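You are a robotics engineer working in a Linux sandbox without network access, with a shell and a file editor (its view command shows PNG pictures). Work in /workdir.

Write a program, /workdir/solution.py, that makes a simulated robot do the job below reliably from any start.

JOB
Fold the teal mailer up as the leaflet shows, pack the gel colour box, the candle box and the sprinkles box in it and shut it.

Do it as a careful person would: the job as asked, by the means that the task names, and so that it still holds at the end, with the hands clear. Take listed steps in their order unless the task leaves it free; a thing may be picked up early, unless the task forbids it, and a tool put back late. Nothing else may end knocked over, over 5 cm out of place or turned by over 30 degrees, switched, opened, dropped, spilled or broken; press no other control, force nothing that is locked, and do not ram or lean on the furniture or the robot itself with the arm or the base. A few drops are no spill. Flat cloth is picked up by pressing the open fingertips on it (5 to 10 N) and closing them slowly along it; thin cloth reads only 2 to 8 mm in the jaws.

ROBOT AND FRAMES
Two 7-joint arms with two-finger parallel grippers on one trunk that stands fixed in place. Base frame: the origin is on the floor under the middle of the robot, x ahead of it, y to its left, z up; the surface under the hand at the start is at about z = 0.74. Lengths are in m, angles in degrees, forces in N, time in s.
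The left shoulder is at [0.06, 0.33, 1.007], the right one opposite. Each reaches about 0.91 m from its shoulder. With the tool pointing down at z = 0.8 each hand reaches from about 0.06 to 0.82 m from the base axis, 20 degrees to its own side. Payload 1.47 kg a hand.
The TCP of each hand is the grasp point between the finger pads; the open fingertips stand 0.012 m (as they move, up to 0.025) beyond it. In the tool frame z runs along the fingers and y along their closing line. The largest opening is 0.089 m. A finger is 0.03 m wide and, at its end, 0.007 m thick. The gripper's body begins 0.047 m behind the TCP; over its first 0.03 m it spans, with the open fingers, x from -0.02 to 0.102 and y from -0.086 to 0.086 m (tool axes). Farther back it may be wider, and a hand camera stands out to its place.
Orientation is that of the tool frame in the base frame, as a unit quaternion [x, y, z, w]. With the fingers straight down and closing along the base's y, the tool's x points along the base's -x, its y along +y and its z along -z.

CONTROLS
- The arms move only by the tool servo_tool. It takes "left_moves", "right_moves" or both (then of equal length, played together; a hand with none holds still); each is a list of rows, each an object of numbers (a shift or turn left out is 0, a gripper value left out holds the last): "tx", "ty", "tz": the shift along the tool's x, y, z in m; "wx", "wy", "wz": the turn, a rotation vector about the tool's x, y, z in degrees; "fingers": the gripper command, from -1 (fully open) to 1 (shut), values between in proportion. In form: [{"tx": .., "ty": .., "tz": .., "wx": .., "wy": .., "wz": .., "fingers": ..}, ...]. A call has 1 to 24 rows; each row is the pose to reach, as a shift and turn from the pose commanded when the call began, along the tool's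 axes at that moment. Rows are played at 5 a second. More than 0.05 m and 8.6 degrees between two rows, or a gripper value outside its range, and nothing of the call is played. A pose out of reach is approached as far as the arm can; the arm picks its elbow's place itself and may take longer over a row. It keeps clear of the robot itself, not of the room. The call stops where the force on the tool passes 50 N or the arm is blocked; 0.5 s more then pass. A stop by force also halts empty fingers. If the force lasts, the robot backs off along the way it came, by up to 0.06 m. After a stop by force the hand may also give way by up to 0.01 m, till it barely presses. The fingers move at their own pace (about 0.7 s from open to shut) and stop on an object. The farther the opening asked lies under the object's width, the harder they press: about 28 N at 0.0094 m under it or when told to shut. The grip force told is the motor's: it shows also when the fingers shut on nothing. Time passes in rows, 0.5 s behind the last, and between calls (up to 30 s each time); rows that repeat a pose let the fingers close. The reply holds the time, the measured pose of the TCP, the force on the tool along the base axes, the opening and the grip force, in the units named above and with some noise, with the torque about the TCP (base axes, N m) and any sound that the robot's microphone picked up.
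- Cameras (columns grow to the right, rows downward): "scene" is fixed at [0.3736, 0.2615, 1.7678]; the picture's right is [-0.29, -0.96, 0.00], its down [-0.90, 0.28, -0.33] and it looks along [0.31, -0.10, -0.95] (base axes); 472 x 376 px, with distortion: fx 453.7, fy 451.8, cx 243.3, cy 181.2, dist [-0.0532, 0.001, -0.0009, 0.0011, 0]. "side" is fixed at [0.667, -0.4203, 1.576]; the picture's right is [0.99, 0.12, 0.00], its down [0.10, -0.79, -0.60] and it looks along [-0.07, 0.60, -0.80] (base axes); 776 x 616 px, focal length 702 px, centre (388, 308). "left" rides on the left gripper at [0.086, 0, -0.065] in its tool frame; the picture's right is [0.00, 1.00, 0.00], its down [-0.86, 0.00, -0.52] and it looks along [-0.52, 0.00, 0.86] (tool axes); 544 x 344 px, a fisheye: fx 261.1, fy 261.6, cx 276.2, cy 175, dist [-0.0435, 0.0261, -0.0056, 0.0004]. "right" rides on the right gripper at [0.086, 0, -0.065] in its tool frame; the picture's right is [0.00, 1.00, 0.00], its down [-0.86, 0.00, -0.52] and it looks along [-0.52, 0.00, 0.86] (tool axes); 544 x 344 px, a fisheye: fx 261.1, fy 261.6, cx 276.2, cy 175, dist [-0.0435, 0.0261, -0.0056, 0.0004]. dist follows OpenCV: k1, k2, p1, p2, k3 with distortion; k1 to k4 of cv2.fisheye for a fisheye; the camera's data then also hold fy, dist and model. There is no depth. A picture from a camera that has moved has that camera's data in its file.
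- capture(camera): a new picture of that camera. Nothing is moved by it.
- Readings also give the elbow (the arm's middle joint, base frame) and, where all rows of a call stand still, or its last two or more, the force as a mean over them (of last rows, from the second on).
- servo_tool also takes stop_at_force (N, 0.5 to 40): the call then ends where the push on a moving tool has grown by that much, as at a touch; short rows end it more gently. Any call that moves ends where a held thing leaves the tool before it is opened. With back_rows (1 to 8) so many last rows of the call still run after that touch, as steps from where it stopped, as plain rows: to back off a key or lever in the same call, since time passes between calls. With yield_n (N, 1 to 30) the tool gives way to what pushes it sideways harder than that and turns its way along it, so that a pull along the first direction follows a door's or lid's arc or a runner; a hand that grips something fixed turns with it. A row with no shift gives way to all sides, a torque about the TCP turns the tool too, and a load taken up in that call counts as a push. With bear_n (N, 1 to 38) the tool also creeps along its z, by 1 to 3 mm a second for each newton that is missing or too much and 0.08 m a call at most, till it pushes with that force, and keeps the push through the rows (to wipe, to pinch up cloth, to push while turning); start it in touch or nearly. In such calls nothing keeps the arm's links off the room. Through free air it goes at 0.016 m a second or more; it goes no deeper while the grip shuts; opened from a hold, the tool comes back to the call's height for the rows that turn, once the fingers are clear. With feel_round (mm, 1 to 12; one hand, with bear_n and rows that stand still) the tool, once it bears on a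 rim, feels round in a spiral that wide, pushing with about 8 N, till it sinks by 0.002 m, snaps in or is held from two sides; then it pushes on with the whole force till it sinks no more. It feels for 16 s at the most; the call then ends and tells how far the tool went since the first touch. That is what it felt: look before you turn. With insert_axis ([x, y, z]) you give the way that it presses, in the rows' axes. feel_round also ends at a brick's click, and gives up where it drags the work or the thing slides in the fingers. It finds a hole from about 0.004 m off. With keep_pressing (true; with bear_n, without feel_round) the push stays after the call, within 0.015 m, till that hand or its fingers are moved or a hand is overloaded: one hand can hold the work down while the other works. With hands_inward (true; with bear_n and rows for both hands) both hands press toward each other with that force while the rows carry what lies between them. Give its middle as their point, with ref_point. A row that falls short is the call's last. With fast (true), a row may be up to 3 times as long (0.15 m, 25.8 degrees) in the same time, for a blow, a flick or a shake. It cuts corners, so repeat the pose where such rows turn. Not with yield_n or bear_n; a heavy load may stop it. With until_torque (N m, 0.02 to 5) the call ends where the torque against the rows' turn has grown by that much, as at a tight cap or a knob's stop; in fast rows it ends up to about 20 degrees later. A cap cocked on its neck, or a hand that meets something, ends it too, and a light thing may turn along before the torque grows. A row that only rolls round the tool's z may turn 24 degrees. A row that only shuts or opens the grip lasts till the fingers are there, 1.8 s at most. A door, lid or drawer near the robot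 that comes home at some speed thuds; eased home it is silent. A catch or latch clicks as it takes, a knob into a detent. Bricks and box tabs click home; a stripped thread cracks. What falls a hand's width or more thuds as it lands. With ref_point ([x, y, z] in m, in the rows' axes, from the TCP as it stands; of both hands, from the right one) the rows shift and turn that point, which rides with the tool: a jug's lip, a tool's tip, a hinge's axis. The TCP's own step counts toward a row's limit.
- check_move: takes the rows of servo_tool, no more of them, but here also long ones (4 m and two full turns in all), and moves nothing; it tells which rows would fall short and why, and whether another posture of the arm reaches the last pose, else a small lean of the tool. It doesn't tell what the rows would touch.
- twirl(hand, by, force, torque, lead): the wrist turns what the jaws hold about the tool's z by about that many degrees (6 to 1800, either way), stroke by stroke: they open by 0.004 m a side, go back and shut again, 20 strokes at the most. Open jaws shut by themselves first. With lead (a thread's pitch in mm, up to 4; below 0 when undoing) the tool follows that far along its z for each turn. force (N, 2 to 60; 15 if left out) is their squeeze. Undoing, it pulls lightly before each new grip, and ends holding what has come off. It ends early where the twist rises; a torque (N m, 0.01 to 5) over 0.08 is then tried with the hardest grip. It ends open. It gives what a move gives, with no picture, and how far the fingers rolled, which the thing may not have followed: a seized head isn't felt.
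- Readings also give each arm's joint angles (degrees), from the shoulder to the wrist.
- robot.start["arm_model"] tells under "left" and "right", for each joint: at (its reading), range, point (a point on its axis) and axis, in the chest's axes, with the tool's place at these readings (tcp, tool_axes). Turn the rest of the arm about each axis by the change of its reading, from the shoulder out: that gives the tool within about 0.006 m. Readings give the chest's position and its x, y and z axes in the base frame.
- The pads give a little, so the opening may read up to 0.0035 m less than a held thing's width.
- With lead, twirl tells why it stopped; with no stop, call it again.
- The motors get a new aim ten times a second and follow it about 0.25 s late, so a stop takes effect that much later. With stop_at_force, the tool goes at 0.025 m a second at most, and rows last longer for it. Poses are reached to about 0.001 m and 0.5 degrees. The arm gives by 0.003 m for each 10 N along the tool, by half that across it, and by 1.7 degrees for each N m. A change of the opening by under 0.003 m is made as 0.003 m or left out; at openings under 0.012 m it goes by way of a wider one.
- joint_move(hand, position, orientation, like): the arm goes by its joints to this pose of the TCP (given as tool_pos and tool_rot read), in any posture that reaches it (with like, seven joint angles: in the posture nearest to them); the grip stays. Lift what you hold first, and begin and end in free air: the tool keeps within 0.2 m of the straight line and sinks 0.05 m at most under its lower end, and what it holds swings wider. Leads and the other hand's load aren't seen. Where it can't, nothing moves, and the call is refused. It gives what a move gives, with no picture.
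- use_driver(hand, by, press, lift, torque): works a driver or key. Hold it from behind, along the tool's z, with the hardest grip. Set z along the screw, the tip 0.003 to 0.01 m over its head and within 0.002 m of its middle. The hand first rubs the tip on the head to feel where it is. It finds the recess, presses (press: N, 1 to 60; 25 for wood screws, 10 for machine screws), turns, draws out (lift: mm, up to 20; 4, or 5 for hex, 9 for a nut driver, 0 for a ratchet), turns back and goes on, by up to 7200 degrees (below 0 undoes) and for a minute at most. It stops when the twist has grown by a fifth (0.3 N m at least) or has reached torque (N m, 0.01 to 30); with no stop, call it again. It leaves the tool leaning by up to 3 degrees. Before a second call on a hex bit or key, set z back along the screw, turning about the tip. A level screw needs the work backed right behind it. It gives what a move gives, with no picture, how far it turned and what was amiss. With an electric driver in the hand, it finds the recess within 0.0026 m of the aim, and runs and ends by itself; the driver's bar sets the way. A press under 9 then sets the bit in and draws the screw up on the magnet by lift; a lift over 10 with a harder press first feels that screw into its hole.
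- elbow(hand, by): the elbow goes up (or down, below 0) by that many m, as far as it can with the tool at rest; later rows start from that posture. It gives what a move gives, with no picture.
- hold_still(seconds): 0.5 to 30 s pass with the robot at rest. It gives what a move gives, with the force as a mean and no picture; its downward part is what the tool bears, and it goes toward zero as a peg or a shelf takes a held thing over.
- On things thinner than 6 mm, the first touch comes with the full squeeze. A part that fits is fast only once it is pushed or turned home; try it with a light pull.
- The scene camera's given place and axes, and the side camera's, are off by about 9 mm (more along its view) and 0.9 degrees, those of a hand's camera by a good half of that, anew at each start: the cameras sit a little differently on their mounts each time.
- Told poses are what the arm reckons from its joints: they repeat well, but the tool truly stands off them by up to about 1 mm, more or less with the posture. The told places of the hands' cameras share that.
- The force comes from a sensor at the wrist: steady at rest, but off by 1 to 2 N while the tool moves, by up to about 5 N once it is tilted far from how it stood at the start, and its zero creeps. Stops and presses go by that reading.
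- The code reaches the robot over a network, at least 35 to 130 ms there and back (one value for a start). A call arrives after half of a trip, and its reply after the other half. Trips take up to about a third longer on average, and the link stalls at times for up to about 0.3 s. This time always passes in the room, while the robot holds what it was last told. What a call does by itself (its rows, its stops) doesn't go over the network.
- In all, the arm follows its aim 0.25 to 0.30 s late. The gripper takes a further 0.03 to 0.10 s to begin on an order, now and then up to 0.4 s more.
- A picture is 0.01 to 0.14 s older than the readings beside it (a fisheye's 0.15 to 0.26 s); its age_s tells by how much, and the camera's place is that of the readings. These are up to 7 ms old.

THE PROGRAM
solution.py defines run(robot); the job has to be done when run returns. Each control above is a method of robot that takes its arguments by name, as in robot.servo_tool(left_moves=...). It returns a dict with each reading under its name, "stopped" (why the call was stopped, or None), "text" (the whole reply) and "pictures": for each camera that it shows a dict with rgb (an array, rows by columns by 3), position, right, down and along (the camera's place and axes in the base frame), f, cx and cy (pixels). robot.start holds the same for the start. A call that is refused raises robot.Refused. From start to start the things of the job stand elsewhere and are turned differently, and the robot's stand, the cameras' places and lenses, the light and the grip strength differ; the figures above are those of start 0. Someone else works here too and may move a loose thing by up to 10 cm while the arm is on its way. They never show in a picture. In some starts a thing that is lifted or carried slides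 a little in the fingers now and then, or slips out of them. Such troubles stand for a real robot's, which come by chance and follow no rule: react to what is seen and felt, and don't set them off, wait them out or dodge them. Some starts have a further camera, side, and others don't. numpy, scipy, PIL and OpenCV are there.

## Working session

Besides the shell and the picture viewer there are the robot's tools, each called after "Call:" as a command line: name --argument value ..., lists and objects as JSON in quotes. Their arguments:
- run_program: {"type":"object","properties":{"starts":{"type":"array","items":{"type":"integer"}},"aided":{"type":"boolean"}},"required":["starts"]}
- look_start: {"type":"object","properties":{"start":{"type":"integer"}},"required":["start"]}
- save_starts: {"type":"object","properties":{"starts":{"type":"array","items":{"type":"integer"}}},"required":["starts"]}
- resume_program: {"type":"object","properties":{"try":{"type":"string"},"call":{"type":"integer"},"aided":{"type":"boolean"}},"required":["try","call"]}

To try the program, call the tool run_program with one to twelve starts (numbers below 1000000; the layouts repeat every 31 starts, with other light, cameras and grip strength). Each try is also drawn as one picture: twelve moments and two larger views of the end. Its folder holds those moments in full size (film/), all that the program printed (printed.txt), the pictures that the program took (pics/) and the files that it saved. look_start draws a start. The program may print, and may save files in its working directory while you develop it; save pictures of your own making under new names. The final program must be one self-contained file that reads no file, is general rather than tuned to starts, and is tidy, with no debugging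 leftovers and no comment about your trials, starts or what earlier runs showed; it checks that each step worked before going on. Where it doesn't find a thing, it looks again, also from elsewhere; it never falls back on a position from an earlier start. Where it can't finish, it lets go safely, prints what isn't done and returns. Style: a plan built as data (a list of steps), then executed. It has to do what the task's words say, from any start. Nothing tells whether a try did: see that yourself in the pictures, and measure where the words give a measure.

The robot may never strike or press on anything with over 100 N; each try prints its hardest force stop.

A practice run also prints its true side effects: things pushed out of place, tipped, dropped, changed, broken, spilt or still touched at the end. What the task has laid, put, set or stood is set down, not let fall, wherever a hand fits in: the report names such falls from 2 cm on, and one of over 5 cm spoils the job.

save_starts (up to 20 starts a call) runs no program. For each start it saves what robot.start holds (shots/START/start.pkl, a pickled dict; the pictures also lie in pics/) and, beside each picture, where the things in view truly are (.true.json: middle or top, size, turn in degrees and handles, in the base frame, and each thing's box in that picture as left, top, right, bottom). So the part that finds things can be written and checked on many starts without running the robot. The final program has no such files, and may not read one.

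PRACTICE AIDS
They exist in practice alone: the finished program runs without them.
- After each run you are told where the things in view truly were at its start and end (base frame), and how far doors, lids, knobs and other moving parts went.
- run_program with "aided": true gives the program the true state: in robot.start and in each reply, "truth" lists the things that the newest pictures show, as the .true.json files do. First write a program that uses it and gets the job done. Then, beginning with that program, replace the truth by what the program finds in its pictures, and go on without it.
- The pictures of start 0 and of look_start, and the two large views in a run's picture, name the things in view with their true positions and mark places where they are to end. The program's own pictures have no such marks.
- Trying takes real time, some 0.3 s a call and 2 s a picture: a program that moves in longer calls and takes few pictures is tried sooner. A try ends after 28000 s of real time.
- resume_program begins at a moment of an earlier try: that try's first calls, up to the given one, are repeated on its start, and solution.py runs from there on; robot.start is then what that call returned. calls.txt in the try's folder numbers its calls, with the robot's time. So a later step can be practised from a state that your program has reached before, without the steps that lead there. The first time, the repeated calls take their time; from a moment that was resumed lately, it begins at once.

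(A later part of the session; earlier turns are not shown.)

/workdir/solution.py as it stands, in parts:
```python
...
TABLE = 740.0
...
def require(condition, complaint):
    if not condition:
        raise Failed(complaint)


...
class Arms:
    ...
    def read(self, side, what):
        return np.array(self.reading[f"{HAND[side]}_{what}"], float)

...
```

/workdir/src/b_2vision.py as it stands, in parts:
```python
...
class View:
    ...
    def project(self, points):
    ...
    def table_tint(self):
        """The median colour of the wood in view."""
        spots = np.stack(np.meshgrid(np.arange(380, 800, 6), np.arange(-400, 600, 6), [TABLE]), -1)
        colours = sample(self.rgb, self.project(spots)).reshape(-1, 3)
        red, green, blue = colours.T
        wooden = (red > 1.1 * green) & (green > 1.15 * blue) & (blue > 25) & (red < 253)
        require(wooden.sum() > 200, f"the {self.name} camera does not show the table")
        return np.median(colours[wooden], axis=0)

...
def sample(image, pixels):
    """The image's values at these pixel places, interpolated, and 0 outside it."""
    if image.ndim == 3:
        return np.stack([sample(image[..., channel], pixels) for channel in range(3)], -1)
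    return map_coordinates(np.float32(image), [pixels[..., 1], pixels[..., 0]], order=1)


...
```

```bash
cd /workdir/src; cat edit.py | head -20; python3 - <<'E'
p='/workdir/src/b_2vision.py';s=open(p).read()
old=s[s.index('        """The median colour of the wood in view."""'):s.index('        require(wooden.sum() > 200')]
new='''        """The median colour of the wood in view, which under any colour cast is the warmest large area."""
        spots = np.stack(np.meshgrid(np.arange(380, 800, 6), np.arange(-400, 600, 6), [TABLE]), -1)
        colours = sample(self.rgb, self.project(spots)).reshape(-1, 3)
        colours = colours[colours.min(axis=1) > 25]
        require(len(colours), f"the {self.name} camera shows nothing")
        warmth = np.log(colours[:, 0] / colours[:, 2])
        wooden = (np.abs(warmth - np.percentile(warmth, 85)) < 0.2) & (colours[:, 0] < 253)
'''
open(p,'w').write(s.replace(old,new))
E
./mk "0,7"; tail -1 ../solution.py; ./lg 070_start1036 17 130 200 | head -150
```

```text
import re
class Ed:
    def __init__(s,f): s.f='/workdir/src/'+f;s.s=open(s.f).read()
    def sub(s,name,new,ind='    '):
        if new.lstrip('\n').startswith('def'): import textwrap;new=textwrap.indent(new,ind)
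        a=s.s.index('\n'+ind+'def %s('%name)+1;m=re.search(r'\n    def |\n\n\n\S' if ind else r'\n\n\n\S|\Z',s.s[a+5:]+'\n\n\nX');b=a+5+m.start()
        s.s=s.s[:a]+new.strip('\n')+('\n' if m.group().startswith('\n ') else '')+s.s[b:];s.save()
    def rep(s,a,b):
        assert a in s.s,a
        s.s=s.s.replace(a,b);s.save()
    def save(s): open(s.f,'w').write(s.s.rstrip('\n')+'\n')
def run(robot): dev_run(robot,0,7)
#17 t37 approach:3 L 0,0,0 R 0,0,1
#18 t38 approach:3 L 0,0,0 R 0,0,0
look #21 take_handle ag 0.96 0.3s err 0.5,1.3,0.1
#22 t42 bear_down:2 L 0,0,0 R 1,0,22
#23 t43 approach:3 L 0,0,0 R 1,0,22
look #26 pry_side ag 0.95 0.2s err 0.5,1.3,0.2
#27 t45 pry_side:11 L 0,0,0 R 1,0,22
#28 t46 pry_side:14 L 0,-1,3 R 1,0,22
#29 t48 pry_side:18 L -6,0,2 R 1,0,22
#30 t49 pry_side:18 L -7,-1,3 R 1,0,22
#31 t52 pry_side:21 liw=62 lwt=18 L -2,0,3 R 1,0,22
#32 t54 pry_side:22 liw=27 lwt=3 L 0,0,0 R 0,2,21
look #35 pry_side ag 0.96 0.6s err 0.5,1.3,0.3 in-=28(27)
#36 t58 take_handle:12 liw=61 low=9 lwt=16 L -1,1,0 R 1,0,22
#37 t60 pinch:1 liw=65 low=8 lwt=17 L -2,1,1 R 1,0,22
#38 t63 take_handle:16 m537,193,742/-71/0 liw=66 lwt=16 L 0,0,0 R 0,0,0
== 1.1 drag #38 t63 | 
look #41 drag ag 0.94 0.3s err -0.2,2.0,0.3 ou-=19(8) in-=59(66)
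#42 t67 slide:3 m494,245,742/-96/0 lwt=15 L 0,0,0 R 0,0,0
look #45 drag ag 0.95 0.3s err -1.2,1.1,0.3 ou-=22(8) in-=57(66)
== 1.2 lift_tail #45 t67 | 
#46 t72 lift_tail:7 m486,245,780/-96/18 bw=-2 fw=3 liw=67 lwt=14 L 0,0,0 R 0,0,0
#47 t73 lift_tail:9 low=7 L 1,0,0 R 0,0,0
#48 t75 lift_tail:10 m491,246,767/-96/9 bw=3 low=11 rlw=5 L 0,0,0 R 1,0,-1
#49 t77 lift_tail:11 m488,242,768/-94/8 lfe=2 liw=37 lwt=6 rlw=3 low=0 bw=0 L 0,0,0 R 1,0,0
== 1.3 kink_front #49 t77 | 
#50 t81 approach:3 m488,243,766/-94/8 lfe=3 fw=0 L 0,0,0 R 1,0,0
#51 t83 bear_down:2 m490,243,752/-93/9 bw=5 fw=9 l=2 rlw=7 lfe=0 L 2,2,18 R 1,0,-1
#52 t87 kink_front:5 m448,247,804/-92/69 bw=8 fw=69 l=5 rlw=5 L -1,3,17 R 1,1,0
#53 t90 kink_front:6 m481,246,776/-92/31 fw=31 l=2 rlw=2 bw=0 L -1,3,17 R 1,0,0
#54 t92 kink_front:7 m478,247,776/-92/30 fw=30 l=0 L 0,0,0 R 1,0,0
#55 t93 kink_front:8 m478,253,756/-93/11 L 0,0,0 R 0,0,0
== 1.4 raise_back #55 t93 | 
#56 t95 approach:3 L 0,0,0 R 0,1,-1
#57 t97 bear_down:2 m479,253,741/-93/0 bw=14 l=9 rlw=12 L 1,4,17 R 1,0,-3
#58 t99 press_harder:3 L 1,2,23 R 1,1,-2
look #61 raise_back ag 0.84 0.5s err 0.4,1.2,0.2 wa-=34(30)
#62 t103 raise_back:13 m477,255,741/-91/0 bw=95 l=8 rlw=5 L -2,1,24 R 0,1,1
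look #65 raise_back ag 0.93 0.5s err 0.7,0.6,0.3 wa+=95(95)
#66 t105 raise_back:16 bw=105 l=5 rlw=4 tf=-3 L -2,2,24 R 2,3,1
#67 t107 raise_back:17 bw=104 rlw=2 l=0 tf=0 L -1,1,24 R 1,2,1
#68 t108 raise_back:18 m468,257,741/-94/0 bw=106 L 0,-1,2 R 0,2,0 stopped in row 5 (left hand): the force on the tool passed its limit at 50 N (the readings are from after the stop); the commanded pos
#69 t109 raise_back:18 m467,256,741/-95/0 bw=114 l=-13 rlw=4 L -3,-5,29 R -2,14,6
#70 t140 W raise_back:19 m466,256,741/-95/0 l=-14 L -2,-6,29 R 1,12,7
#71 t141 raise_back:20 bw=91 rlw=3 l=0 L -1,-4,29 R 0,0,0
#72 t144 raise_back:21 bw=58 rlw=2 L -1,-4,28 R 1,0,0
look #75 raise_back ag 0.94 0.7s err 0.4,1.3,0.2 wa+=57(58)
PRINT Could not raise the back wall: the fold ('wall', 1) stands at only 57 degrees
#76 t146 withdraw:6 L 0,-4,28 R 0,0,0
#77 t148 withdraw:13 L -1,-4,29 R 0,0,0
#78 t149 withdraw:6 L 0,-2,5 R 0,0,0
#79 t151 withdraw:13 L 0,0,0 R 0,0,0
#80 t155 turn_hand:6 liw=36 lwt=5 L 0,0,0 R 0,0,0
#81 t158 J turn_hand:8 L 0,0,0 R 0,0,0
#82 t160 turn_hand:6 L 0,0,0 R 0,0,0
#83 t163 J turn_hand:8 L 0,0,0 R 0,0,0
#84 t164 turn_hand:6 L 0,0,0 R 0,0,0
#85 t167 J turn_hand:8 L 0,0,0 R 0,0,0
#86 t168 view_from:2 L 0,1,1 R 0,0,0
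#87 t169 turn_hand:6 L 0,0,0 R 0,0,1
#88 t172 J turn_hand:8 L 0,0,0 R 0,0,0
#89 t173 view_from:2 L 0,0,0 R 0,-1,1
look #92 take_stock ag 0.94 1.7s err -0.1,0.9,0.1 wa-=29(30) wa+=56(58) lid=2(1) flap=0(-1) ea--=0(1) ea-+=0(0) wi-=0(0) ou-=-1(0) to-=7(5) in-=36(36) ea+-=0(0) ea++=0(0) wi+=3(2) ou+=0(0) to+=0(-0) i
#93 t177 turn_hand:6 L 0,0,0 R 0,0,0
#94 t180 J turn_hand:8 L 0,0,0 R 0,0,1
#95 t181 turn_hand:6 L 0,0,0 R 0,0,0
#96 t184 J turn_hand:8 L 0,0,0 R 0,0,0
== 1.0 take_handle #96 t184 | bw=58 fw=30 liw=36 lwt=5 rlw=2
== 1.1 drag #96 t184 | 
== 1.2 lift_tail #96 t184 | 
== 1.3 kink_front #96 t184 | 
== 1.4 raise_back #96 t184 | 
#97 t188 raise_back:9 L 0,0,0 R 1,0,0
#98 t191 approach:3 L 0,0,0 R 1,0,0
#99 t194 bear_down:2 L 3,2,17 R 1,0,0
#100 t195 press_harder:3 L 1,2,24 R 0,0,0
look #103 raise_back ag 0.92 0.6s err 0.8,0.8,0.2 wa-=35(30)
#104 t199 raise_back:13 bw=98 l=3 L 1,2,23 R 1,1,0
look #107 raise_back ag 0.95 0.7s err 0.2,1.3,0.4 wa+=96(98)
#108 t202 raise_back:16 bw=107 L 1,2,24 R 1,1,0
#109 t204 raise_back:17 bw=104 l=0 L 1,2,24 R 1,2,1
#110 t205 raise_back:18 m465,256,741/-96/0 bw=128 l=-22 L 1,-2,26 R 1,11,3
#111 t236 W raise_back:19 bw=130 l=-26 L 1,-4,27 R 2,8,3
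#112 t237 raise_back:20 bw=104 l=-10 rlw=3 L 1,-2,27 R 1,0,0
#113 t240 raise_back:21 bw=70 rlw=2 L 1,-2,26 R 1,0,0
look #116 raise_back ag 0.95 0.9s err 0.4,1.1,0.2 wa+=69(70)
== 2.0 pin_floor 1 #116 t240 | bw=70 fw=30 liw=36 lwt=5 l=-10 rlw=2
#117 t243 pin_floor:5 m463,256,741/-96/0 L 0,0,0 R 0,0,0
#118 t244 pin_floor:10 L 0,0,0 R 0,0,0
#119 t246 approach:3 m464,266,741/-94/0 L 0,0,0 R 1,0,0
look #122 pin_floor ag 0.96 0.4s err -2.0,-0.1,-0.2
#123 t249 approach:3 m464,278,741/-92/0 L 0,0,0 R 1,0,0
look #126 pin_floor ag 0.97 0.4s err -1.7,1.2,0.1
#127 t251 approach:3 m466,280,741/-90/0 bw=66 rlw=0 L 0,0,0 R 0,0,0
look #130 pin_floor ag 0.96 0.4s err -1.3,1.1,0.0
```

Call:
run_program --starts '[1038,1042,1047]' --aided true

```text
start 1038: the program ran to its end; ended at 494 s after 280 calls; force stops 0; side effects: prize box right side is still touched; prize box right inner is still touched; picture: runs/072_start1038/film.png
truly, at the start (base frame, m): teal mailer middle [0.56, 0.254, 0.741], turned -84.0 degrees; gel colour box middle [0.509, -0.162, 0.757], turned 85.0 degrees; teal mailer inside top [0.564, 0.254, 0.743], turned -84.0 degrees; candle box middle [0.691, -0.184, 0.757], turned 86.0 degrees; sprinkles box middle [0.6, -0.173, 0.758], turned 79.0 degrees; teal mailer front wall middle [0.46, 0.244, 0.741], turned to 0.0 degrees (shut 90.0, open 0.0); teal mailer right front ear middle [0.475, 0.109, 0.741], turned to -0.0 degrees (shut 90.0, open 0.0); black slate board middle [0.6, -0.173, 0.744], turned 83.0 degrees; teal mailer left front ear middle [0.447, 0.378, 0.741], turned to -0.0 degrees (shut 90.0, open 0.0); teal mailer right outer wall middle [0.575, 0.112, 0.741], turned to 0.0 degrees (shut 90.0, open 0.0); teal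 mailer left outer wall middle [0.545, 0.396, 0.741], turned to 0.0 degrees (shut 90.0, open 0.0); teal mailer right wall top middle [0.578, 0.075, 0.741], turned to 0.0 degrees (shut 90.0, open 0.0); teal mailer back wall middle [0.66, 0.264, 0.741], turned to -0.0 degrees (shut 90.0, open 0.0); teal mailer left wall top middle [0.541, 0.433, 0.741], turned to 0.0 degrees (shut 90.0, open 0.0); teal mailer right inner wall middle [0.582, 0.038, 0.741], turned to 0.0 degrees (shut 90.0, open 0.0); teal mailer right back ear middle [0.673, 0.13, 0.741], turned to 0.0 degrees (shut 90.0, open 0.0)
truly, at the end (base frame, m): teal mailer middle [0.555, 0.121, 0.742], turned -97.0 degrees; gel colour box middle [0.509, -0.162, 0.757], turned 85.0 degrees; teal mailer inside top [0.559, 0.12, 0.744], turned -97.0 degrees; candle box middle [0.691, -0.184, 0.757], turned 86.0 degrees; sprinkles box middle [0.6, -0.173, 0.758], turned 79.0 degrees; teal mailer right inner wall middle [0.543, 0.019, 0.776], turned to 93.4 degrees (shut 90.0, open 0.0); teal mailer right outer wall middle [0.542, 0.013, 0.776], turned to 89.7 degrees (shut 90.0, open 0.0); teal mailer right wall top middle [0.543, 0.016, 0.81], turned to 87.0 degrees (shut 90.0, open 0.0); teal mailer right front ear middle [0.507, 0.021, 0.774], turned to 89.6 degrees (shut 90.0, open 0.0); teal mailer right back ear middle [0.579, 0.012, 0.775], turned to 89.6 degrees (shut 90.0, open 0.0); teal mailer left wall top middle [0.568, 0.225, 0.811], turned to 89.5 degrees (shut 90.0, open 0.0); teal mailer left front ear middle [0.532, 0.229, 0.775], turned to 89.6 degrees (shut 90.0, open 0.0); teal mailer left inner wall middle [0.567, 0.221, 0.777], turned to 89.9 degrees (shut 90.0, open 0.0); teal mailer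 left outer wall middle [0.568, 0.228, 0.777], turned to 89.6 degrees (shut 90.0, open 0.0); teal mailer left back ear middle [0.604, 0.221, 0.776], turned to 89.6 degrees (shut 90.0, open 0.0); teal mailer right lid wing middle [0.619, -0.011, 0.874], turned to -0.1 degrees (shut 90.0, open 0.0)
truly, parts that move: teal mailer front wall turns from 90 (shut) to 0 (open) degrees: 0 at the start, 0 to 135 on the way, 91 at the end; teal mailer right front ear turns from 90 (shut) to 0 (open) degrees: -0 at the start, -1.6 to 159.6 on the way, 89.6 at the end; teal mailer left front ear turns from 90 (shut) to 0 (open) degrees: -0 at the start, -1.6 to 156.2 on the way, 89.6 at the end; teal mailer right outer wall turns from 90 (shut) to 0 (open) degrees: 0 at the start, -0.3 to 90.5 on the way, 89.7 at the end; teal mailer left outer wall turns from 90 (shut) to 0 (open) degrees: 0 at the start, 0 to 90.5 on the way, 89.6 at the end; teal mailer right wall top turns from 90 (shut) to 0 (open) degrees: 0 at the start, 0 to 87.5 on the way, 87 at the end; teal mailer back wall turns from 90 (shut) to 0 (open) degrees: -0 at the start, -1.6 to 130.1 on the way, 89 at the end; teal mailer left wall top turns from 90 (shut) to 0 (open) degrees: 0 at the start, -0.1 to 90.1 on the way, 89.5 at the end

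start 1042: the program ran to its end; ended at 399 s after 232 calls; force stops 0; side effects: prize box right side is still touched; prize box right inner is still touched; picture: runs/072_start1042/film.png
truly, at the start (base frame, m): teal mailer middle [0.575, 0.068, 0.741], turned 22.0 degrees; gel colour box middle [0.417, -0.253, 0.757], turned 79.0 degrees; teal mailer inside top [0.573, 0.072, 0.743], turned 22.0 degrees; candle box middle [0.597, -0.293, 0.757], turned 80.0 degrees; sprinkles box middle [0.507, -0.273, 0.758], turned 73.0 degrees; black slate board middle [0.507, -0.273, 0.744], turned 77.0 degrees; teal mailer left wall top middle [0.407, 0.002, 0.741], turned to 0.0 degrees (shut 90.0, open 0.0); teal mailer left outer wall middle [0.442, 0.016, 0.741], turned to 0.0 degrees (shut 90.0, open 0.0); teal mailer left inner wall middle [0.373, -0.012, 0.741], turned to 0.0 degrees (shut 90.0, open 0.0); teal mailer left back ear middle [0.412, 0.111, 0.741], turned to 0.0 degrees (shut 90.0, open 0.0); teal mailer left front ear middle [0.486, -0.074, 0.741], turned to -0.0 degrees (shut 90.0, open 0.0); teal mailer left lid wing middle [0.387, 0.209, 0.741], turned to 0.0 degrees (shut 90.0, open 0.0); teal mailer back wall middle [0.537, 0.162, 0.741], turned to -0.0 degrees (shut 90.0, open 0.0); teal mailer lid middle [0.501, 0.253, 0.741], turned to 0.0 degrees (shut 90.0, open 0.0); teal mailer front wall middle [0.611, -0.025, 0.741], turned to 0.0 degrees (shut 90.0, open 0.0)
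truly, at the end (base frame, m): teal mailer middle [0.554, 0.118, 0.742], turned -97.0 degrees; gel colour box middle [0.417, -0.253, 0.757], turned 79.0 degrees; teal mailer inside top [0.558, 0.117, 0.743], turned -97.0 degrees; candle box middle [0.597, -0.293, 0.757], turned 80.0 degrees; sprinkles box middle [0.507, -0.273, 0.758], turned 73.0 degrees; teal mailer right inner wall middle [0.542, 0.017, 0.776], turned to 92.8 degrees (shut 90.0, open 0.0); teal mailer right outer wall middle [0.541, 0.01, 0.776], turned to 89.7 degrees (shut 90.0, open 0.0); teal mailer right wall top middle [0.542, 0.013, 0.81], turned to 87.6 degrees (shut 90.0, open 0.0); teal mailer right front ear middle [0.506, 0.018, 0.774], turned to 89.6 degrees (shut 90.0, open 0.0); teal mailer right back ear middle [0.579, 0.009, 0.775], turned to 89.6 degrees (shut 90.0, open 0.0); teal mailer left wall top middle [0.567, 0.222, 0.81], turned to 85.0 degrees (shut 90.0, open 0.0); teal mailer left front ear middle [0.531, 0.227, 0.774], turned to 89.6 degrees (shut 90.0, open 0.0); teal mailer left inner wall middle [0.567, 0.218, 0.777], turned to 94.3 degrees (shut 90.0, open 0.0); teal mailer left outer wall middle [0.568, 0.226, 0.776], turned to 89.6 degrees (shut 90.0, open 0.0); teal mailer left back ear middle [0.604, 0.218, 0.775], turned to 89.6 degrees (shut 90.0, open 0.0); teal mailer right lid wing middle [0.621, -0.014, 0.874], turned to -1.2 degrees (shut 90.0, open 0.0)
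truly, parts that move: teal mailer left wall top turns from 90 (shut) to 0 (open) degrees: 0 at the start, -1.3 to 85.8 on the way, 85 at the end; teal mailer left outer wall turns from 90 (shut) to 0 (open) degrees: 0 at the start, 0 to 90.4 on the way, 89.6 at the end; teal mailer left inner wall turns from 90 (shut) to 0 (open) degrees: 0 at the start, 0 to 132.6 on the way, 94.3 at the end; teal mailer left back ear turns from 90 (shut) to 0 (open) degrees: 0 at the start, 0 to 160.5 on the way, 89.6 at the end; teal mailer left front ear turns from 90 (shut) to 0 (open) degrees: -0 at the start, -3.3 to 155.5 on the way, 89.6 at the end; teal mailer left lid wing turns from 90 (shut) to 0 (open) degrees: 0 at the start, 0 to 0.1 on the way, 0 at the end; teal mailer back wall turns from 90 (shut) to 0 (open) degrees: -0 at the start, -1.6 to 125.6 on the way, 87.1 at the end; teal mailer lid turns from 90 (shut) to 0 (open) degrees: 0 at the start, -24.7 to 8.6 on the way, -10.5 at the end

start 1047: the program ran to its end; ended at 557 s after 330 calls; force stops 0; side effects: prize box is still touched; prize box right front ear is still touched; prize box left front ear is still touched; prize box left back ear is still touched; prize box left side is still touched; picture: runs/072_start1047/film.png
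truly, at the start (base frame, m): teal mailer middle [0.544, 0.224, 0.741], turned -63.0 degrees; gel colour box middle [0.64, -0.171, 0.757], turned -105.0 degrees; teal mailer inside top [0.548, 0.226, 0.743], turned -63.0 degrees; candle box middle [0.464, -0.117, 0.757], turned -104.0 degrees; sprinkles box middle [0.552, -0.144, 0.758], turned -111.0 degrees; black slate board middle [0.552, -0.144, 0.744], turned -107.0 degrees; teal mailer front wall middle [0.454, 0.179, 0.741], turned to 0.0 degrees (shut 90.0, open 0.0); teal mailer left front ear middle [0.395, 0.3, 0.741], turned to -0.0 degrees (shut 90.0, open 0.0); teal mailer right front ear middle [0.516, 0.059, 0.741], turned to -0.0 degrees (shut 90.0, open 0.0); teal mailer left outer wall middle [0.48, 0.351, 0.741], turned to 0.0 degrees (shut 90.0, open 0.0); teal mailer left wall top middle [0.463, 0.385, 0.741], turned to 0.0 degrees (shut 90.0, open 0.0); teal mailer right inner wall middle [0.641, 0.03, 0.741], turned to 0.0 degrees (shut 90.0, open 0.0); teal mailer right wall top middle [0.625, 0.063, 0.741], turned to 0.0 degrees (shut 90.0, open 0.0); teal mailer left inner wall middle [0.447, 0.417, 0.741], turned to 0.0 degrees (shut 90.0, open 0.0); teal mailer right outer wall middle [0.608, 0.097, 0.741], turned to 0.0 degrees (shut 90.0, open 0.0); teal mailer back wall middle [0.634, 0.269, 0.741], turned to -0.0 degrees (shut 90.0, open 0.0)
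truly, at the end (base frame, m): teal mailer middle [0.535, 0.239, 0.741], turned -103.0 degrees; gel colour box middle [0.64, -0.171, 0.757], turned -105.0 degrees; teal mailer inside top [0.539, 0.238, 0.743], turned -103.0 degrees; candle box middle [0.464, -0.117, 0.757], turned -104.0 degrees; sprinkles box middle [0.552, -0.144, 0.758], turned -111.0 degrees; teal mailer left front ear middle [0.524, 0.349, 0.773], turned to 89.9 degrees (shut 90.0, open 0.0); teal mailer left back ear middle [0.595, 0.333, 0.775], turned to 89.9 degrees (shut 90.0, open 0.0); teal mailer left outer wall middle [0.567, 0.378, 0.742], turned to 0.3 degrees (shut 90.0, open 0.0); teal mailer right front ear middle [0.476, 0.141, 0.773], turned to 81.8 degrees (shut 90.0, open 0.0); teal mailer right back ear middle [0.548, 0.129, 0.775], turned to 89.8 degrees (shut 90.0, open 0.0); teal mailer left wall top middle [0.575, 0.415, 0.742], turned to 1.2 degrees (shut 90.0, open 0.0); teal mailer right outer wall middle [0.504, 0.1, 0.742], turned to -0.0 degrees (shut 90.0, open 0.0); teal mailer right lid wing middle [0.581, 0.103, 0.875], turned to -1.2 degrees (shut 90.0, open 0.0); teal mailer right wall top middle [0.495, 0.064, 0.742], turned to 15.5 degrees (shut 90.0, open 0.0); teal mailer right inner wall middle [0.49, 0.041, 0.77], turned to 37.7 degrees (shut 90.0, open 0.0); teal mailer left inner wall middle [0.583, 0.448, 0.755], turned to 20.3 degrees (shut 90.0, open 0.0)
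truly, parts that move: teal mailer front wall turns from 90 (shut) to 0 (open) degrees: 0 at the start, 0 to 134.7 on the way, 92 at the end; teal mailer left front ear turns from 90 (shut) to 0 (open) degrees: -0 at the start, -1.1 to 155.3 on the way, 89.9 at the end; teal mailer right front ear turns from 90 (shut) to 0 (open) degrees: -0 at the start, -1.1 to 139.7 on the way, 81.8 at the end; teal mailer left outer wall turns from 90 (shut) to 0 (open) degrees: 0 at the start, 0 to 8.7 on the way, 0.3 at the end; teal mailer left wall top turns from 90 (shut) to 0 (open) degrees: 0 at the start, -2.5 to 14.2 on the way, 1.2 at the end; teal mailer right inner wall turns from 90 (shut) to 0 (open) degrees: 0 at the start, -0.1 to 76.8 on the way, 37.7 at the end; teal mailer right wall top turns from 90 (shut) to 0 (open) degrees: 0 at the start, -0.1 to 37.1 on the way, 15.5 at the end; teal mailer left inner wall turns from 90 (shut) to 0 (open) degrees: 0 at the start, 0 to 72.7 on the way, 20.3 at the end
```

```bash
cd /workdir/src; grep -n "PRINT" ../runs/072_*/log.txt; ./lg 072_start1038 55 125 170; echo ------------; ./lg 072_start1047 55 75 170
```

```text
../runs/072_start1038/log.txt:57:PRINT Could not raise the back wall: the fold ('wall', 1) stands at only 58 degrees
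../runs/072_start1038/log.txt:242:PRINT The mailer is folded, packed and shut.
../runs/072_start1042/log.txt:198:PRINT The mailer is folded, packed and shut.
../runs/072_start1047/log.txt:111:PRINT Could not fold the right ears in: a pose is out of reach
../runs/072_start1047/log.txt:180:PRINT Could not lock the right side wall: the fold ('outer', 1) stands at only -13 degrees
../runs/072_start1047/log.txt:234:PRINT Could not lock the right side wall: the fold ('outer', 1) stands at only -17 degrees
../runs/072_start1047/log.txt:288:PRINT Could not lock the right side wall: the fold ('outer', 1) stands at only -17 degrees
../runs/072_start1047/log.txt:289:PRINT stopped by the harness
#55 t81 kink_front:7 m469,249,772/-96/27 bw=2 l=2 row=0 L 0,0,0 R 1,-1,-1
#56 t83 kink_front:8 m470,252,752/-97/9 L 0,0,0 R 1,-1,-1
== 1.4 raise_back #56 t83 | 
#57 t85 approach:3 m468,253,752/-97/9 L 0,0,0 R 1,-1,-1
#58 t88 bear_down:2 m469,253,741/-97/0 bw=12 l=8 L 1,4,21 R 1,-1,-2
#59 t89 press_harder:3 L 0,2,24 R 1,-1,-2
look #62 raise_back ag 0.78/0.76 2.8s err -0.4,1.4,0.1 wa-=28(28)
#63 t95 raise_back:13 m468,254,741/-98/0 bw=86 l=21 rlw=4 L 1,1,24 R 1,0,0
look #66 raise_back ag 0.91 0.8s err 0.9,1.1,0.1 wa+=86(86)
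#67 t97 raise_back:16 bw=97 l=12 rlw=12 tf=-7 L 0,-2,26 R 4,7,3
#68 t99 raise_back:17 bw=100 l=6 rlw=2 tf=-2 L 1,0,25 R 1,2,2
#69 t101 raise_back:18 m466,254,741/-99/0 bw=111 l=-12 rlw=14 tf=0 L 0,-8,28 R -1,19,10
#70 t132 W raise_back:19 m465,254,741/-99/0 bw=112 l=-13 rlw=12 L 0,-12,30 R 0,18,11
#71 t133 raise_back:20 bw=95 l=2 rlw=4 L 1,-8,30 R 0,0,0
#72 t136 raise_back:21 bw=59 rlw=0 l=0 L 1,-7,29 R 0,0,-1
look #75 raise_back ag 0.94 0.7s err 0.3,0.7,0.1 wa+=58(59)
PRINT Could not raise the back wall: the fold ('wall', 1) stands at only 58 degrees
#76 t138 withdraw:6 L 1,-8,30 R 0,0,-1
#77 t140 withdraw:13 L 1,-7,29 R 0,0,-1
#78 t140 withdraw:6 L -1,-1,4 R 0,0,-1
#79 t142 withdraw:13 bw=58 L 0,0,0 R 0,-1,0
#80 t146 turn_hand:6 liw=37 lwt=6 L 0,0,0 R 0,0,-1
#81 t149 J turn_hand:8 L 0,0,0 R 0,0,-1
#82 t151 turn_hand:6 L 0,0,0 R 0,1,0
#83 t154 J turn_hand:8 L 0,0,0 R 0,0,0
#84 t154 turn_hand:6 L 0,0,0 R 0,0,0
#85 t157 J turn_hand:8 L 0,0,0 R 0,1,0
#86 t158 view_from:2 L -1,0,0 R 0,1,0
#87 t159 turn_hand:6 L -1,1,0 R 0,0,0
#88 t162 J turn_hand:8 L -1,1,0 R 0,0,0
#89 t163 view_from:2 L -1,1,0 R 0,0,0
look #92 take_stock ag 0.98 2.2s err -0.1,0.7,0.1 wa-=28(28) wa+=58(58) lid=2(1) flap=0(-1) ea--=0(1) ea-+=0(0) wi-=2(0) ou-=0(1) to-=8(6) in-=37(37) ea+-=0(0) ea++=0(0) 
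#93 t167 turn_hand:6 L 0,0,0 R 0,0,0
#94 t170 J turn_hand:8 L 0,0,0 R 0,0,0
#95 t171 turn_hand:6 L 0,0,0 R 0,0,0
#96 t174 J turn_hand:8 L -1,0,0 R 0,1,0
== 1.0 take_handle #96 t174 | bw=58 fw=28 liw=37 lwt=6
== 1.1 drag #96 t174 | 
== 1.2 lift_tail #96 t174 | 
== 1.3 kink_front #96 t174 | 
== 1.4 raise_back #96 t174 | 
#97 t178 raise_back:9 L 0,0,0 R 0,-1,-1
#98 t181 approach:3 L 0,0,0 R 0,-1,-1
#99 t183 bear_down:2 L 1,2,17 R 0,-1,-1
#100 t184 press_harder:3 L 1,3,24 R 0,-1,-1
look #103 raise_back ag 0.88 0.8s err -0.1,0.1,0.2 wa-=30(28)
#104 t189 raise_back:13 bw=98 l=4 rlw=2 L 1,3,23 R 1,0,0
look #107 raise_back ag 0.94 0.8s err 0.1,1.2,0.2 wa+=97(98)
#108 t191 raise_back:16 bw=106 l=5 L 1,3,23 R 1,1,0
#109 t193 raise_back:17 bw=104 rlw=0 l=0 L 1,3,24 R 0,2,0
#110 t194 raise_back:18 m464,253,741/-100/0 bw=128 l=-22 L 0,-1,25 R -1,10,2
#111 t225 W raise_back:19 m463,254,741/-100/0 bw=130 l=-25 L 0,-2,26 R 1,7,2
#112 t226 raise_back:20 bw=103 l=-8 rlw=2 L 0,-1,26 R 0,0,0
#113 t229 raise_back:21 bw=71 rlw=0 L 1,-1,26 R 0,0,-1
look #116 raise_back ag 0.92 0.8s err -0.2,-1.8,-0.6 wa+=70(71)
== 2.0 pin_floor 1 #116 t229 | bw=71 fw=28 liw=37 lwt=6 l=-8
#117 t232 pin_floor:5 m461,254,741/-100/0 bw=70 L -1,0,0 R 0,0,-1
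#118 t233 pin_floor:10 L 0,0,0 R 0,-1,0
#119 t235 approach:3 m464,260,741/-98/0 bw=68 L -1,0,0 R 0,0,0
look #122 pin_floor ag 0.96 0.4s err -0.9,1.5,-0.1
#123 t237 approach:3 m465,260,741/-98/0 bw=64 L -1,0,0 R 0,0,0
look #126 pin_floor ag 0.97 0.4s err -0.8,1.5,-0.0
------------
#55 t78 press_harder:3 m493,251,752/-94/9 L 1,0,21 R 0,0,-2
#56 t82 kink_front:5 m453,254,803/-94/68 bw=8 fw=68 l=5 rlw=4 L 0,0,21 R 0,1,-1
#57 t84 kink_front:6 m485,251,775/-94/30 bw=2 fw=30 l=2 rlw=2 L 1,0,21 R 0,0,-1
#58 t86 kink_front:7 m480,252,776/-95/29 L 0,0,0 R 0,0,-1
#59 t88 kink_front:8 m477,260,754/-96/11 L 0,0,0 R 0,0,-1
== 1.4 raise_back #59 t88 | 
#60 t89 approach:3 m476,260,754/-96/11 L 0,0,-1 R 0,0,-1
#61 t91 bear_down:2 m476,261,741/-96/0 bw=13 l=8 rlw=9 L 1,4,15 R 0,0,-2
#62 t93 press_harder:3 L 1,3,20 R 0,0,-2
#63 t94 press_harder:3 L 1,1,25 R 0,1,-2
look #66 raise_back ag 0.81 0.9s err 0.6,-0.4,0.1 wa-=32(30)
#67 t98 raise_back:13 m475,261,741/-96/0 bw=86 l=23 rlw=4 L 1,0,25 R -1,2,0
look #70 raise_back ag 0.90 0.8s err 1.1,-0.6,0.2 wa+=86(86)
#71 t100 raise_back:16 bw=98 l=15 rlw=10 tf=-11 L 0,1,26 R 3,5,3
#72 t102 raise_back:17 bw=102 l=6 tf=-2 rlw=0 L 1,0,26 R 1,3,2
#73 t104 raise_back:18 m473,261,741/-97/0 bw=119 l=-20 rlw=12 tf=0 L 1,-5,28 R -3,18,6
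#74 t134 W raise_back:19 bw=120 rlw=11 L 0,-9,30 R 0,15,7
#75 t135 raise_back:20 bw=99 rlw=3 l=0 L 2,-5,30 R 0,1,0
```

```bash
cd /workdir/src; ./lg 072_start1047 105 330 150 | grep -v "turn_hand:. L 0,0,. R 0,0,.$" | head -190
```

```text
#107 t208 fold_ear:12 bw=55 lbe=-2 L -7,5,5 R -2,1,29
#108 t211 fold_ear:15 lbe=159 L 0,0,0 R -1,0,29
#109 t215 W fold_ear:16 bw=54 lbe=158 L 0,0,0 R -1,0,30
#110 t217 fold_ear:17 lbe=90 L 0,0,-1 R -1,0,30
look #113 fold_ear ag 0.95 1.0s err -0.7,-1.2,0.1 ea-+=91(90)
== 3.3 fold_ear -1 -1 #113 t217 | 
#114 t220 fold_ear:14 liw=20 L 1,0,0 R -1,0,30
#115 t223 fold_ear:15 fw=74 lfe=155 L 0,1,0 R -2,0,29
#116 t227 W fold_ear:16 L 0,1,0 R -1,0,29
#117 t229 fold_ear:17 lfe=89 L 0,0,0 R -1,0,29
look #120 fold_ear ag 0.97 0.9s err -0.5,-0.1,0.1 ea--=87(89)
== 4.0 pin_floor -1 #120 t229 | bw=54 fw=74 lbe=90 lfe=89 liw=20 l=-2
#121 t232 pin_floor:5 m470,258,741/-98/0 L 0,0,0 R 0,0,0
#122 t233 approach:3 L 0,0,0 R 0,0,0
look #125 pin_floor ag 0.98 0.4s err 0.1,-0.1,0.2
#126 t236 bear_down:2 L 0,0,20 R 0,1,0
#127 t238 press_harder:3 L 1,0,23 R 0,0,0
== 4.1 fold_ear 1 1 #127 t238 | 
#128 t242 fold_ear:12 m470,259,741/-98/0 bw=48 lfe=88 rbe=-5 L 0,0,23 R 11,6,6
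#129 t245 fold_ear:15 m467,263,741/-99/0 bw=52 l=-4 rbe=159 L -4,-3,24 R 0,0,0
#130 t249 W fold_ear:16 L -4,-2,24 R 0,0,0
#131 t252 fold_ear:17 m468,263,741/-99/0 rbe=92 L -4,-3,25 R 0,1,0
look #134 fold_ear ag 0.97 0.7s err -0.5,-0.7,0.0 ea++=90(92)
== 4.2 fold_ear 1 -1 #134 t252 | 
#135 t255 fold_ear:14 L -4,-2,24 R 0,1,0
#136 t257 fold_ear:15 rfe=140 L -4,-2,25 R 0,1,0 right hand out of reach, approached as far as the arm can: row 10 (row 10: the arm is stretched; shor
PRINT Could not fold the right ears in: a pose is out of reach
#137 t258 withdraw:6 rfe=138 L -4,-2,24 R 1,1,0
#138 t260 withdraw:13 fw=70 rfe=75 L -4,-3,25 R 0,1,0
#139 t261 withdraw:6 bw=53 L 1,-2,4 R 0,1,0
#140 t263 withdraw:13 L 0,0,0 R 0,1,0
#141 t265 turn_hand:6 L 1,0,0 R 0,1,0
#142 t268 J turn_hand:8 L 1,0,0 R 0,1,0
#143 t270 turn_hand:6 L 1,0,0 R 0,1,0 right hand out of reach, approached as far as the arm can: row 1 (row 1: the arm is stretched; short by 0.008 m 
#144 t272 turn_hand:6 L 0,0,0 R 0,1,0
#145 t275 J turn_hand:8 L 0,0,0 R 0,1,0
#146 t276 turn_hand:6 L 0,0,0 R 0,1,0
#147 t279 J turn_hand:8 L 1,0,0 R 0,1,0
#148 t280 view_from:2 L 0,0,-1 R 0,1,0
#149 t281 turn_hand:6 L 0,0,0 R 0,1,0
#150 t284 J turn_hand:8 L 0,0,0 R 0,1,0
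#151 t285 view_from:2 L 0,0,0 R 0,1,0
look #154 take_stock ag 0.98 2.0s err -0.6,-0.4,-0.2 wa-=70(70) wa+=52(53) lid=-3(-4) flap=0(-1) ea--=89(88) ea-+=91(90) wi-=0(0) ou-=0(0) to-=-1(1) i
#155 t289 turn_hand:6 L 1,0,0 R 0,1,0
#156 t292 J turn_hand:8 L 0,0,0 R 0,1,0
#157 t293 turn_hand:6 L 1,0,0 R 0,1,0
#158 t296 J turn_hand:8 L 0,0,0 R 0,1,0
== 4.0 pin_floor -1 #158 t296 | bw=53 fw=70 lbe=90 lfe=88 liw=20 l=-4 rbe=92 rfe=75
#159 t299 approach:3 L 1,0,-1 R 0,1,0
look #162 pin_floor ag 0.99 0.4s err -0.0,-0.3,-0.1
#163 t302 bear_down:2 L 2,0,20 R 0,1,0
== 4.1 fold_ear 1 1 #163 t302 | 
== 4.2 fold_ear 1 -1 #163 t302 | 
== 5.0 pin_floor -1 #163 t302 | bw=53 fw=70 lbe=90 lfe=88 liw=20 l=-4 rbe=92 rfe=75
== 5.1 pry_right #163 t302 | 
#164 t305 straighten:3 L 2,0,20 R 0,1,0
#165 t307 approach:3 L 2,0,20 R 0,1,0
look #168 pry_side ag 0.98 0.4s err -0.1,-0.5,-0.2
#169 t309 pry_side:11 L 2,0,21 R 0,1,0
#170 t310 pry_side:14 L 2,0,20 R 0,1,2
#171 t311 pry_side:14 L 2,0,20 R 0,1,4
#172 t312 pry_side:18 L 2,0,20 R 2,1,4
#173 t313 pry_side:18 L 2,0,20 R 3,1,4
#174 t314 pry_side:18 L 2,0,20 R 6,0,6
#175 t315 pry_side:18 L 2,0,20 R 7,1,6
#176 t317 pry_side:21 m468,264,741/-99/0 riw=66 rwt=14 L 1,0,20 R 2,2,1
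#177 t319 pry_side:22 riw=30 rwt=0 L 1,0,20 R 0,1,0
look #180 pry_side ag 0.98 0.9s err 0.1,-0.3,-0.0 to-=-5(1) in+=28(30)
== 5.2 pull_walls_up #180 t319 | 
#181 t324 straighten:3 L 1,0,20 R 0,1,0
#182 t327 pull_walls_up:4 L 1,0,20 R 0,1,0
#183 t329 pull_walls_up:6 bw=81 fw=85 rfe=74 L 1,0,20 R 1,2,4
#184 t330 pull_walls_up:7 bw=83 fw=87 L 1,0,20 R 0,1,5
#185 t331 pull_walls_up:9 fw=88 L 0,0,0 R 0,2,4
#186 t334 turn_hand:6 bw=84 L 1,0,0 R 0,1,5
#187 t338 J turn_hand:8 L 1,0,0 R 1,1,5
#188 t339 approach:3 L 1,0,0 R 0,1,5
look #191 pull_walls_up ag 0.98 0.6s err 0.2,-0.2,0.2 ea-+=96(90)
#192 t342 clamp:3 L 0,0,0 R 0,1,4
#193 t344 pinch:1 lfe=90 L 0,0,0 R 0,1,5
#194 t345 pull_walls_up:13 m468,264,742/-99/0 rbe=91 rfe=72 L 0,0,0 R 0,1,0
#195 t348 turn_hand:6 m468,263,742/-99/0 L 0,0,0 R 0,1,0
#196 t350 J turn_hand:8 fw=89 L 0,1,0 R 0,1,0
#197 t353 slide:3 m534,240,742/-103/0 L 0,0,0 R 0,1,0
#198 t355 bear_down:2 m534,240,741/-103/0 L 0,1,12 R 0,1,0
#199 t356 press_harder:3 L 0,3,15 R 0,1,0
== 5.3 raise_side 1 #199 t356 | 
look #202 raise_side ag 0.99 0.6s err -0.0,-0.3,0.1
#203 t359 raise_side:8 L 0,2,15 R 0,0,0
#204 t361 raise_side:8 riw=61 row=7 rwt=12 L 0,3,13 R 5,0,0
#205 t363 raise_side:8 m535,242,742/-103/0 lbe=91 lfe=91 riw=66 row=13 rwt=37 L -2,1,15 R 3,1,0
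#206 t364 raise_side:8 m535,242,741/-103/0 riw=34 rwt=14 row=0 L -1,1,15 R 0,1,0
#207 t367 raise_side:8 L -2,1,15 R 0,0,0
#208 t369 raise_side:9 rfe=81 L -2,1,16 R 0,1,0
look #211 raise_side ag 0.97 1.1s err 0.3,-0.3,0.1 ea+-=73(81) ou+=-13(0) in+=69(34)
PRINT Could not lock the right side wall: the fold ('outer', 1) stands at only -13 degrees
#212 t371 withdraw:6 L -2,2,14 R 0,0,0
#213 t373 withdraw:13 rfe=75 L -2,1,15 R 0,1,0
#214 t374 withdraw:6 m534,242,741/-103/0 fw=88 L 0,0,1 R 0,1,0
#215 t376 withdraw:13 m535,241,741/-103/0 fw=80 lbe=90 lfe=89 L 0,0,0 R 0,0,0
#216 t378 turn_hand:6 bw=63 L 1,0,0 R 0,0,0
#217 t383 J turn_hand:8 L 0,0,0 R 0,1,0
#218 t385 turn_hand:6 L 0,0,0 R 0,1,0
#219 t387 J turn_hand:8 L 1,0,0 R 0,1,0
#220 t388 turn_hand:6 L 1,0,0 R 0,1,0
#221 t390 J turn_hand:8 L 0,0,0 R 0,1,0
#222 t392 view_from:2 L 0,0,0 R 0,1,0
#223 t393 turn_hand:6 L 0,0,0 R 0,1,0
#224 t395 J turn_hand:8 L 0,0,0 R 0,1,-1
#225 t396 view_from:2 L 1,0,0 R 0,0,0
look #228 take_stock ag 0.98 2.5s err -0.5,-0.1,0.1 wa-=80(80) wa+=63(63) lid=-3(-4) flap=-3(-1) ea--=90(89) ea-+=92(90) wi-=0(0) ou-=0(0) to-=-2(1) i
#229 t401 turn_hand:6 L 0,0,0 R 0,1,0
#230 t404 J turn_hand:8 L 1,0,0 R 0,1,0
#231 t405 turn_hand:6 L 0,0,0 R 0,1,0
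#232 t408 J turn_hand:8 L 0,0,0 R 0,1,0
== 5.0 pin_floor -1 #232 t408 | bw=63 fw=80 lbe=90 lfe=89 liw=20 l=-4 rbe=91 rfe=75 riw=34 rwt=14
#233 t411 approach:3 L 0,0,0 R 0,1,0
look #236 pin_floor ag 0.98 0.3s err -0.2,-0.4,-0.0 to+=-3(14) in+=52(34)
#237 t414 bear_down:2 L 0,1,18 R 0,1,0
#238 t416 press_harder:3 L 2,0,25 R 0,1,0
== 5.1 pry_right #238 t416 | 
#239 t417 straighten:3 L 2,0,25 R 1,1,0
== 5.2 pull_walls_up #239 t417 | 
#240 t419 straighten:3 L 1,0,25 R 1,1,0
#241 t421 pull_walls_up:4 L 2,0,25 R 0,1,-1
#242 t423 pull_walls_up:6 bw=84 fw=89 rfe=74 L 2,0,25 R 1,2,4
#243 t424 pull_walls_up:7 bw=87 fw=92 L 2,0,25 R 0,1,5
#244 t426 pull_walls_up:9 m534,242,741/-103/0 rbe=92 L 0,0,0 R 1,1,5
#245 t429 turn_hand:6 L 0,0,0 R 0,1,5
#246 t432 J turn_hand:8 L 0,0,0 R 1,1,5
#247 t434 approach:3 L 0,0,0 R 0,1,5
look #250 pull_walls_up ag 0.99 0.6s err -0.3,-0.3,0.0 to+=-3(14) in+=51(34)
#251 t436 clamp:3 L 0,0,0 R 1,1,6
#252 t438 pinch:1 m534,242,742/-103/0 lfe=90 L 0,0,0 R 0,1,5
#253 t439 pull_walls_up:13 m535,241,742/-102/0 bw=86 fw=91 rbe=91 rfe=71 L 0,0,0 R 1,1,0
#254 t441 turn_hand:6 m535,241,741/-103/0 l=-5 L 1,-1,4 R 0,1,0
#255 t444 J turn_hand:8 L 0,0,3 R 0,1,0
#256 t447 slide:3 m536,240,741/-103/0 bw=87 fw=92 L 0,0,1 R 0,1,0
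#257 t449 bear_down:2 bw=88 L 0,2,13 R 0,1,0
#258 t450 press_harder:3 L -1,2,15 R 0,1,0
== 5.3 raise_side 1 #258 t450 | 
look #261 raise_side ag 0.99 0.7s err -0.1,-0.2,-0.0 to+=-2(14) in+=51(34)
#262 t453 raise_side:8 L -1,3,14 R 1,1,0
#263 t455 raise_side:8 riw=56 rwt=28 L -1,3,14 R 4,0,0
#264 t456 raise_side:8 m536,240,742/-103/0 riw=75 rwt=37 L -1,3,14 R 3,0,0
#265 t458 raise_side:8 rbe=90 riw=38 rwt=16 L 0,3,15 R 1,1,0
#266 t460 raise_side:8 riw=37 L -1,2,15 R 0,0,0
#267 t462 raise_side:9 m536,240,741/-103/0 rfe=82 L -1,2,15 R 1,1,0
look #270 raise_side ag 0.97 1.3s err 0.1,0.1,0.2 ea+-=72(82) ou+=-17(-0) in+=67(37)
PRINT Could not lock the right side wall: the fold ('outer', 1) stands at only -17 degrees
#271 t464 withdraw:6 L 0,2,15 R 1,1,0
#272 t467 withdraw:13 rfe=75 L -1,2,15 R 0,0,0
#273 t468 withdraw:6 m536,240,742/-103/0 L 1,0,0 R 0,0,0
#274 t470 withdraw:13 m536,240,741/-103/0 fw=80 lfe=89 L 0,0,0 R 0,0,0
#275 t472 turn_hand:6 bw=63 l=-4 L 0,1,0 R 0,1,0
#277 t479 turn_hand:6 L 1,0,0 R 1,0,0
#278 t480 J turn_hand:8 L 1,0,0 R 1,1,0
#279 t482 turn_hand:6 L 1,0,0 R 1,1,0
#280 t484 J turn_hand:8 L 0,0,0 R 1,1,0
#281 t485 view_from:2 L 1,0,0 R 1,1,0
#282 t486 turn_hand:6 L 0,1,0 R 0,0,0
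#283 t489 J turn_hand:8 L 0,1,0 R 0,1,0
#284 t490 view_from:2 L 0,0,0 R 1,1,0
look #287 take_stock ag 0.97 2.4s err 0.0,-0.2,0.0 wa-=80(80) wa+=62(63) lid=-3(-4) flap=-2(-1) ea--=91(89) ea-+=92(90) wi-=0(0) ou-=0(0) to-=-3(1) in
#288 t495 turn_hand:6 L 0,0,0 R 1,1,0
#289 t497 J turn_hand:8 L 0,0,0 R 1,1,0
#290 t499 turn_hand:6 L 0,0,0 R 1,1,0
#291 t501 J turn_hand:8 L 0,0,0 R 1,0,0
== 5.0 pin_floor -1 #291 t501 | bw=63 fw=80 lbe=90 lfe=89 liw=20 l=-4 rbe=90 rfe=75 riw=37 rwt=16
#292 t505 approach:3 L 0,0,1 R 0,1,0
look #295 pin_floor ag 0.98 0.6s err -0.1,-0.1,-0.0 to+=-4(16) in+=57(37)
#296 t508 bear_down:2 L 1,0,17 R 0,1,0
#297 t510 press_harder:3 L 0,0,24 R 0,1,0
== 5.1 pry_right #297 t510 | 
#298 t512 straighten:3 L 0,0,24 R 1,1,0
== 5.2 pull_walls_up #298 t512 | 
#299 t515 straighten:3 L 0,0,24 R 1,1,0
#300 t517 pull_walls_up:4 L 1,0,24 R 0,1,0
#301 t519 pull_walls_up:6 bw=86 fw=90 rbe=91 rfe=74 L 0,0,24 R 1,1,5
#302 t520 pull_walls_up:7 bw=88 fw=92 L 0,0,24 R 0,1,5
#303 t521 pull_walls_up:9 m535,241,741/-102/0 l=-3 L 0,0,0 R 1,0,6
#304 t523 turn_hand:6 L 0,0,0 R 2,0,6
#305 t526 J turn_hand:8 L 0,0,0 R 1,1,5
#306 t527 approach:3 L 0,0,0 R 0,1,5
look #309 pull_walls_up ag 0.98 0.6s err -0.2,-0.4,0.0 to+=-4(16) in+=57(37)
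#310 t530 clamp:3 L 0,0,0 R 1,0,6
#311 t532 pinch:1 lfe=90 L 0,0,0 R 1,1,5
#312 t533 pull_walls_up:13 m536,241,742/-102/0 fw=91 rbe=90 rfe=70 L 0,0,0 R 0,1,0
#313 t535 turn_hand:6 m535,240,742/-102/0 l=-5 L 1,0,0 R 1,1,0
#314 t538 J turn_hand:8 m535,241,742/-102/0 L 0,0,0 R 1,0,0
```

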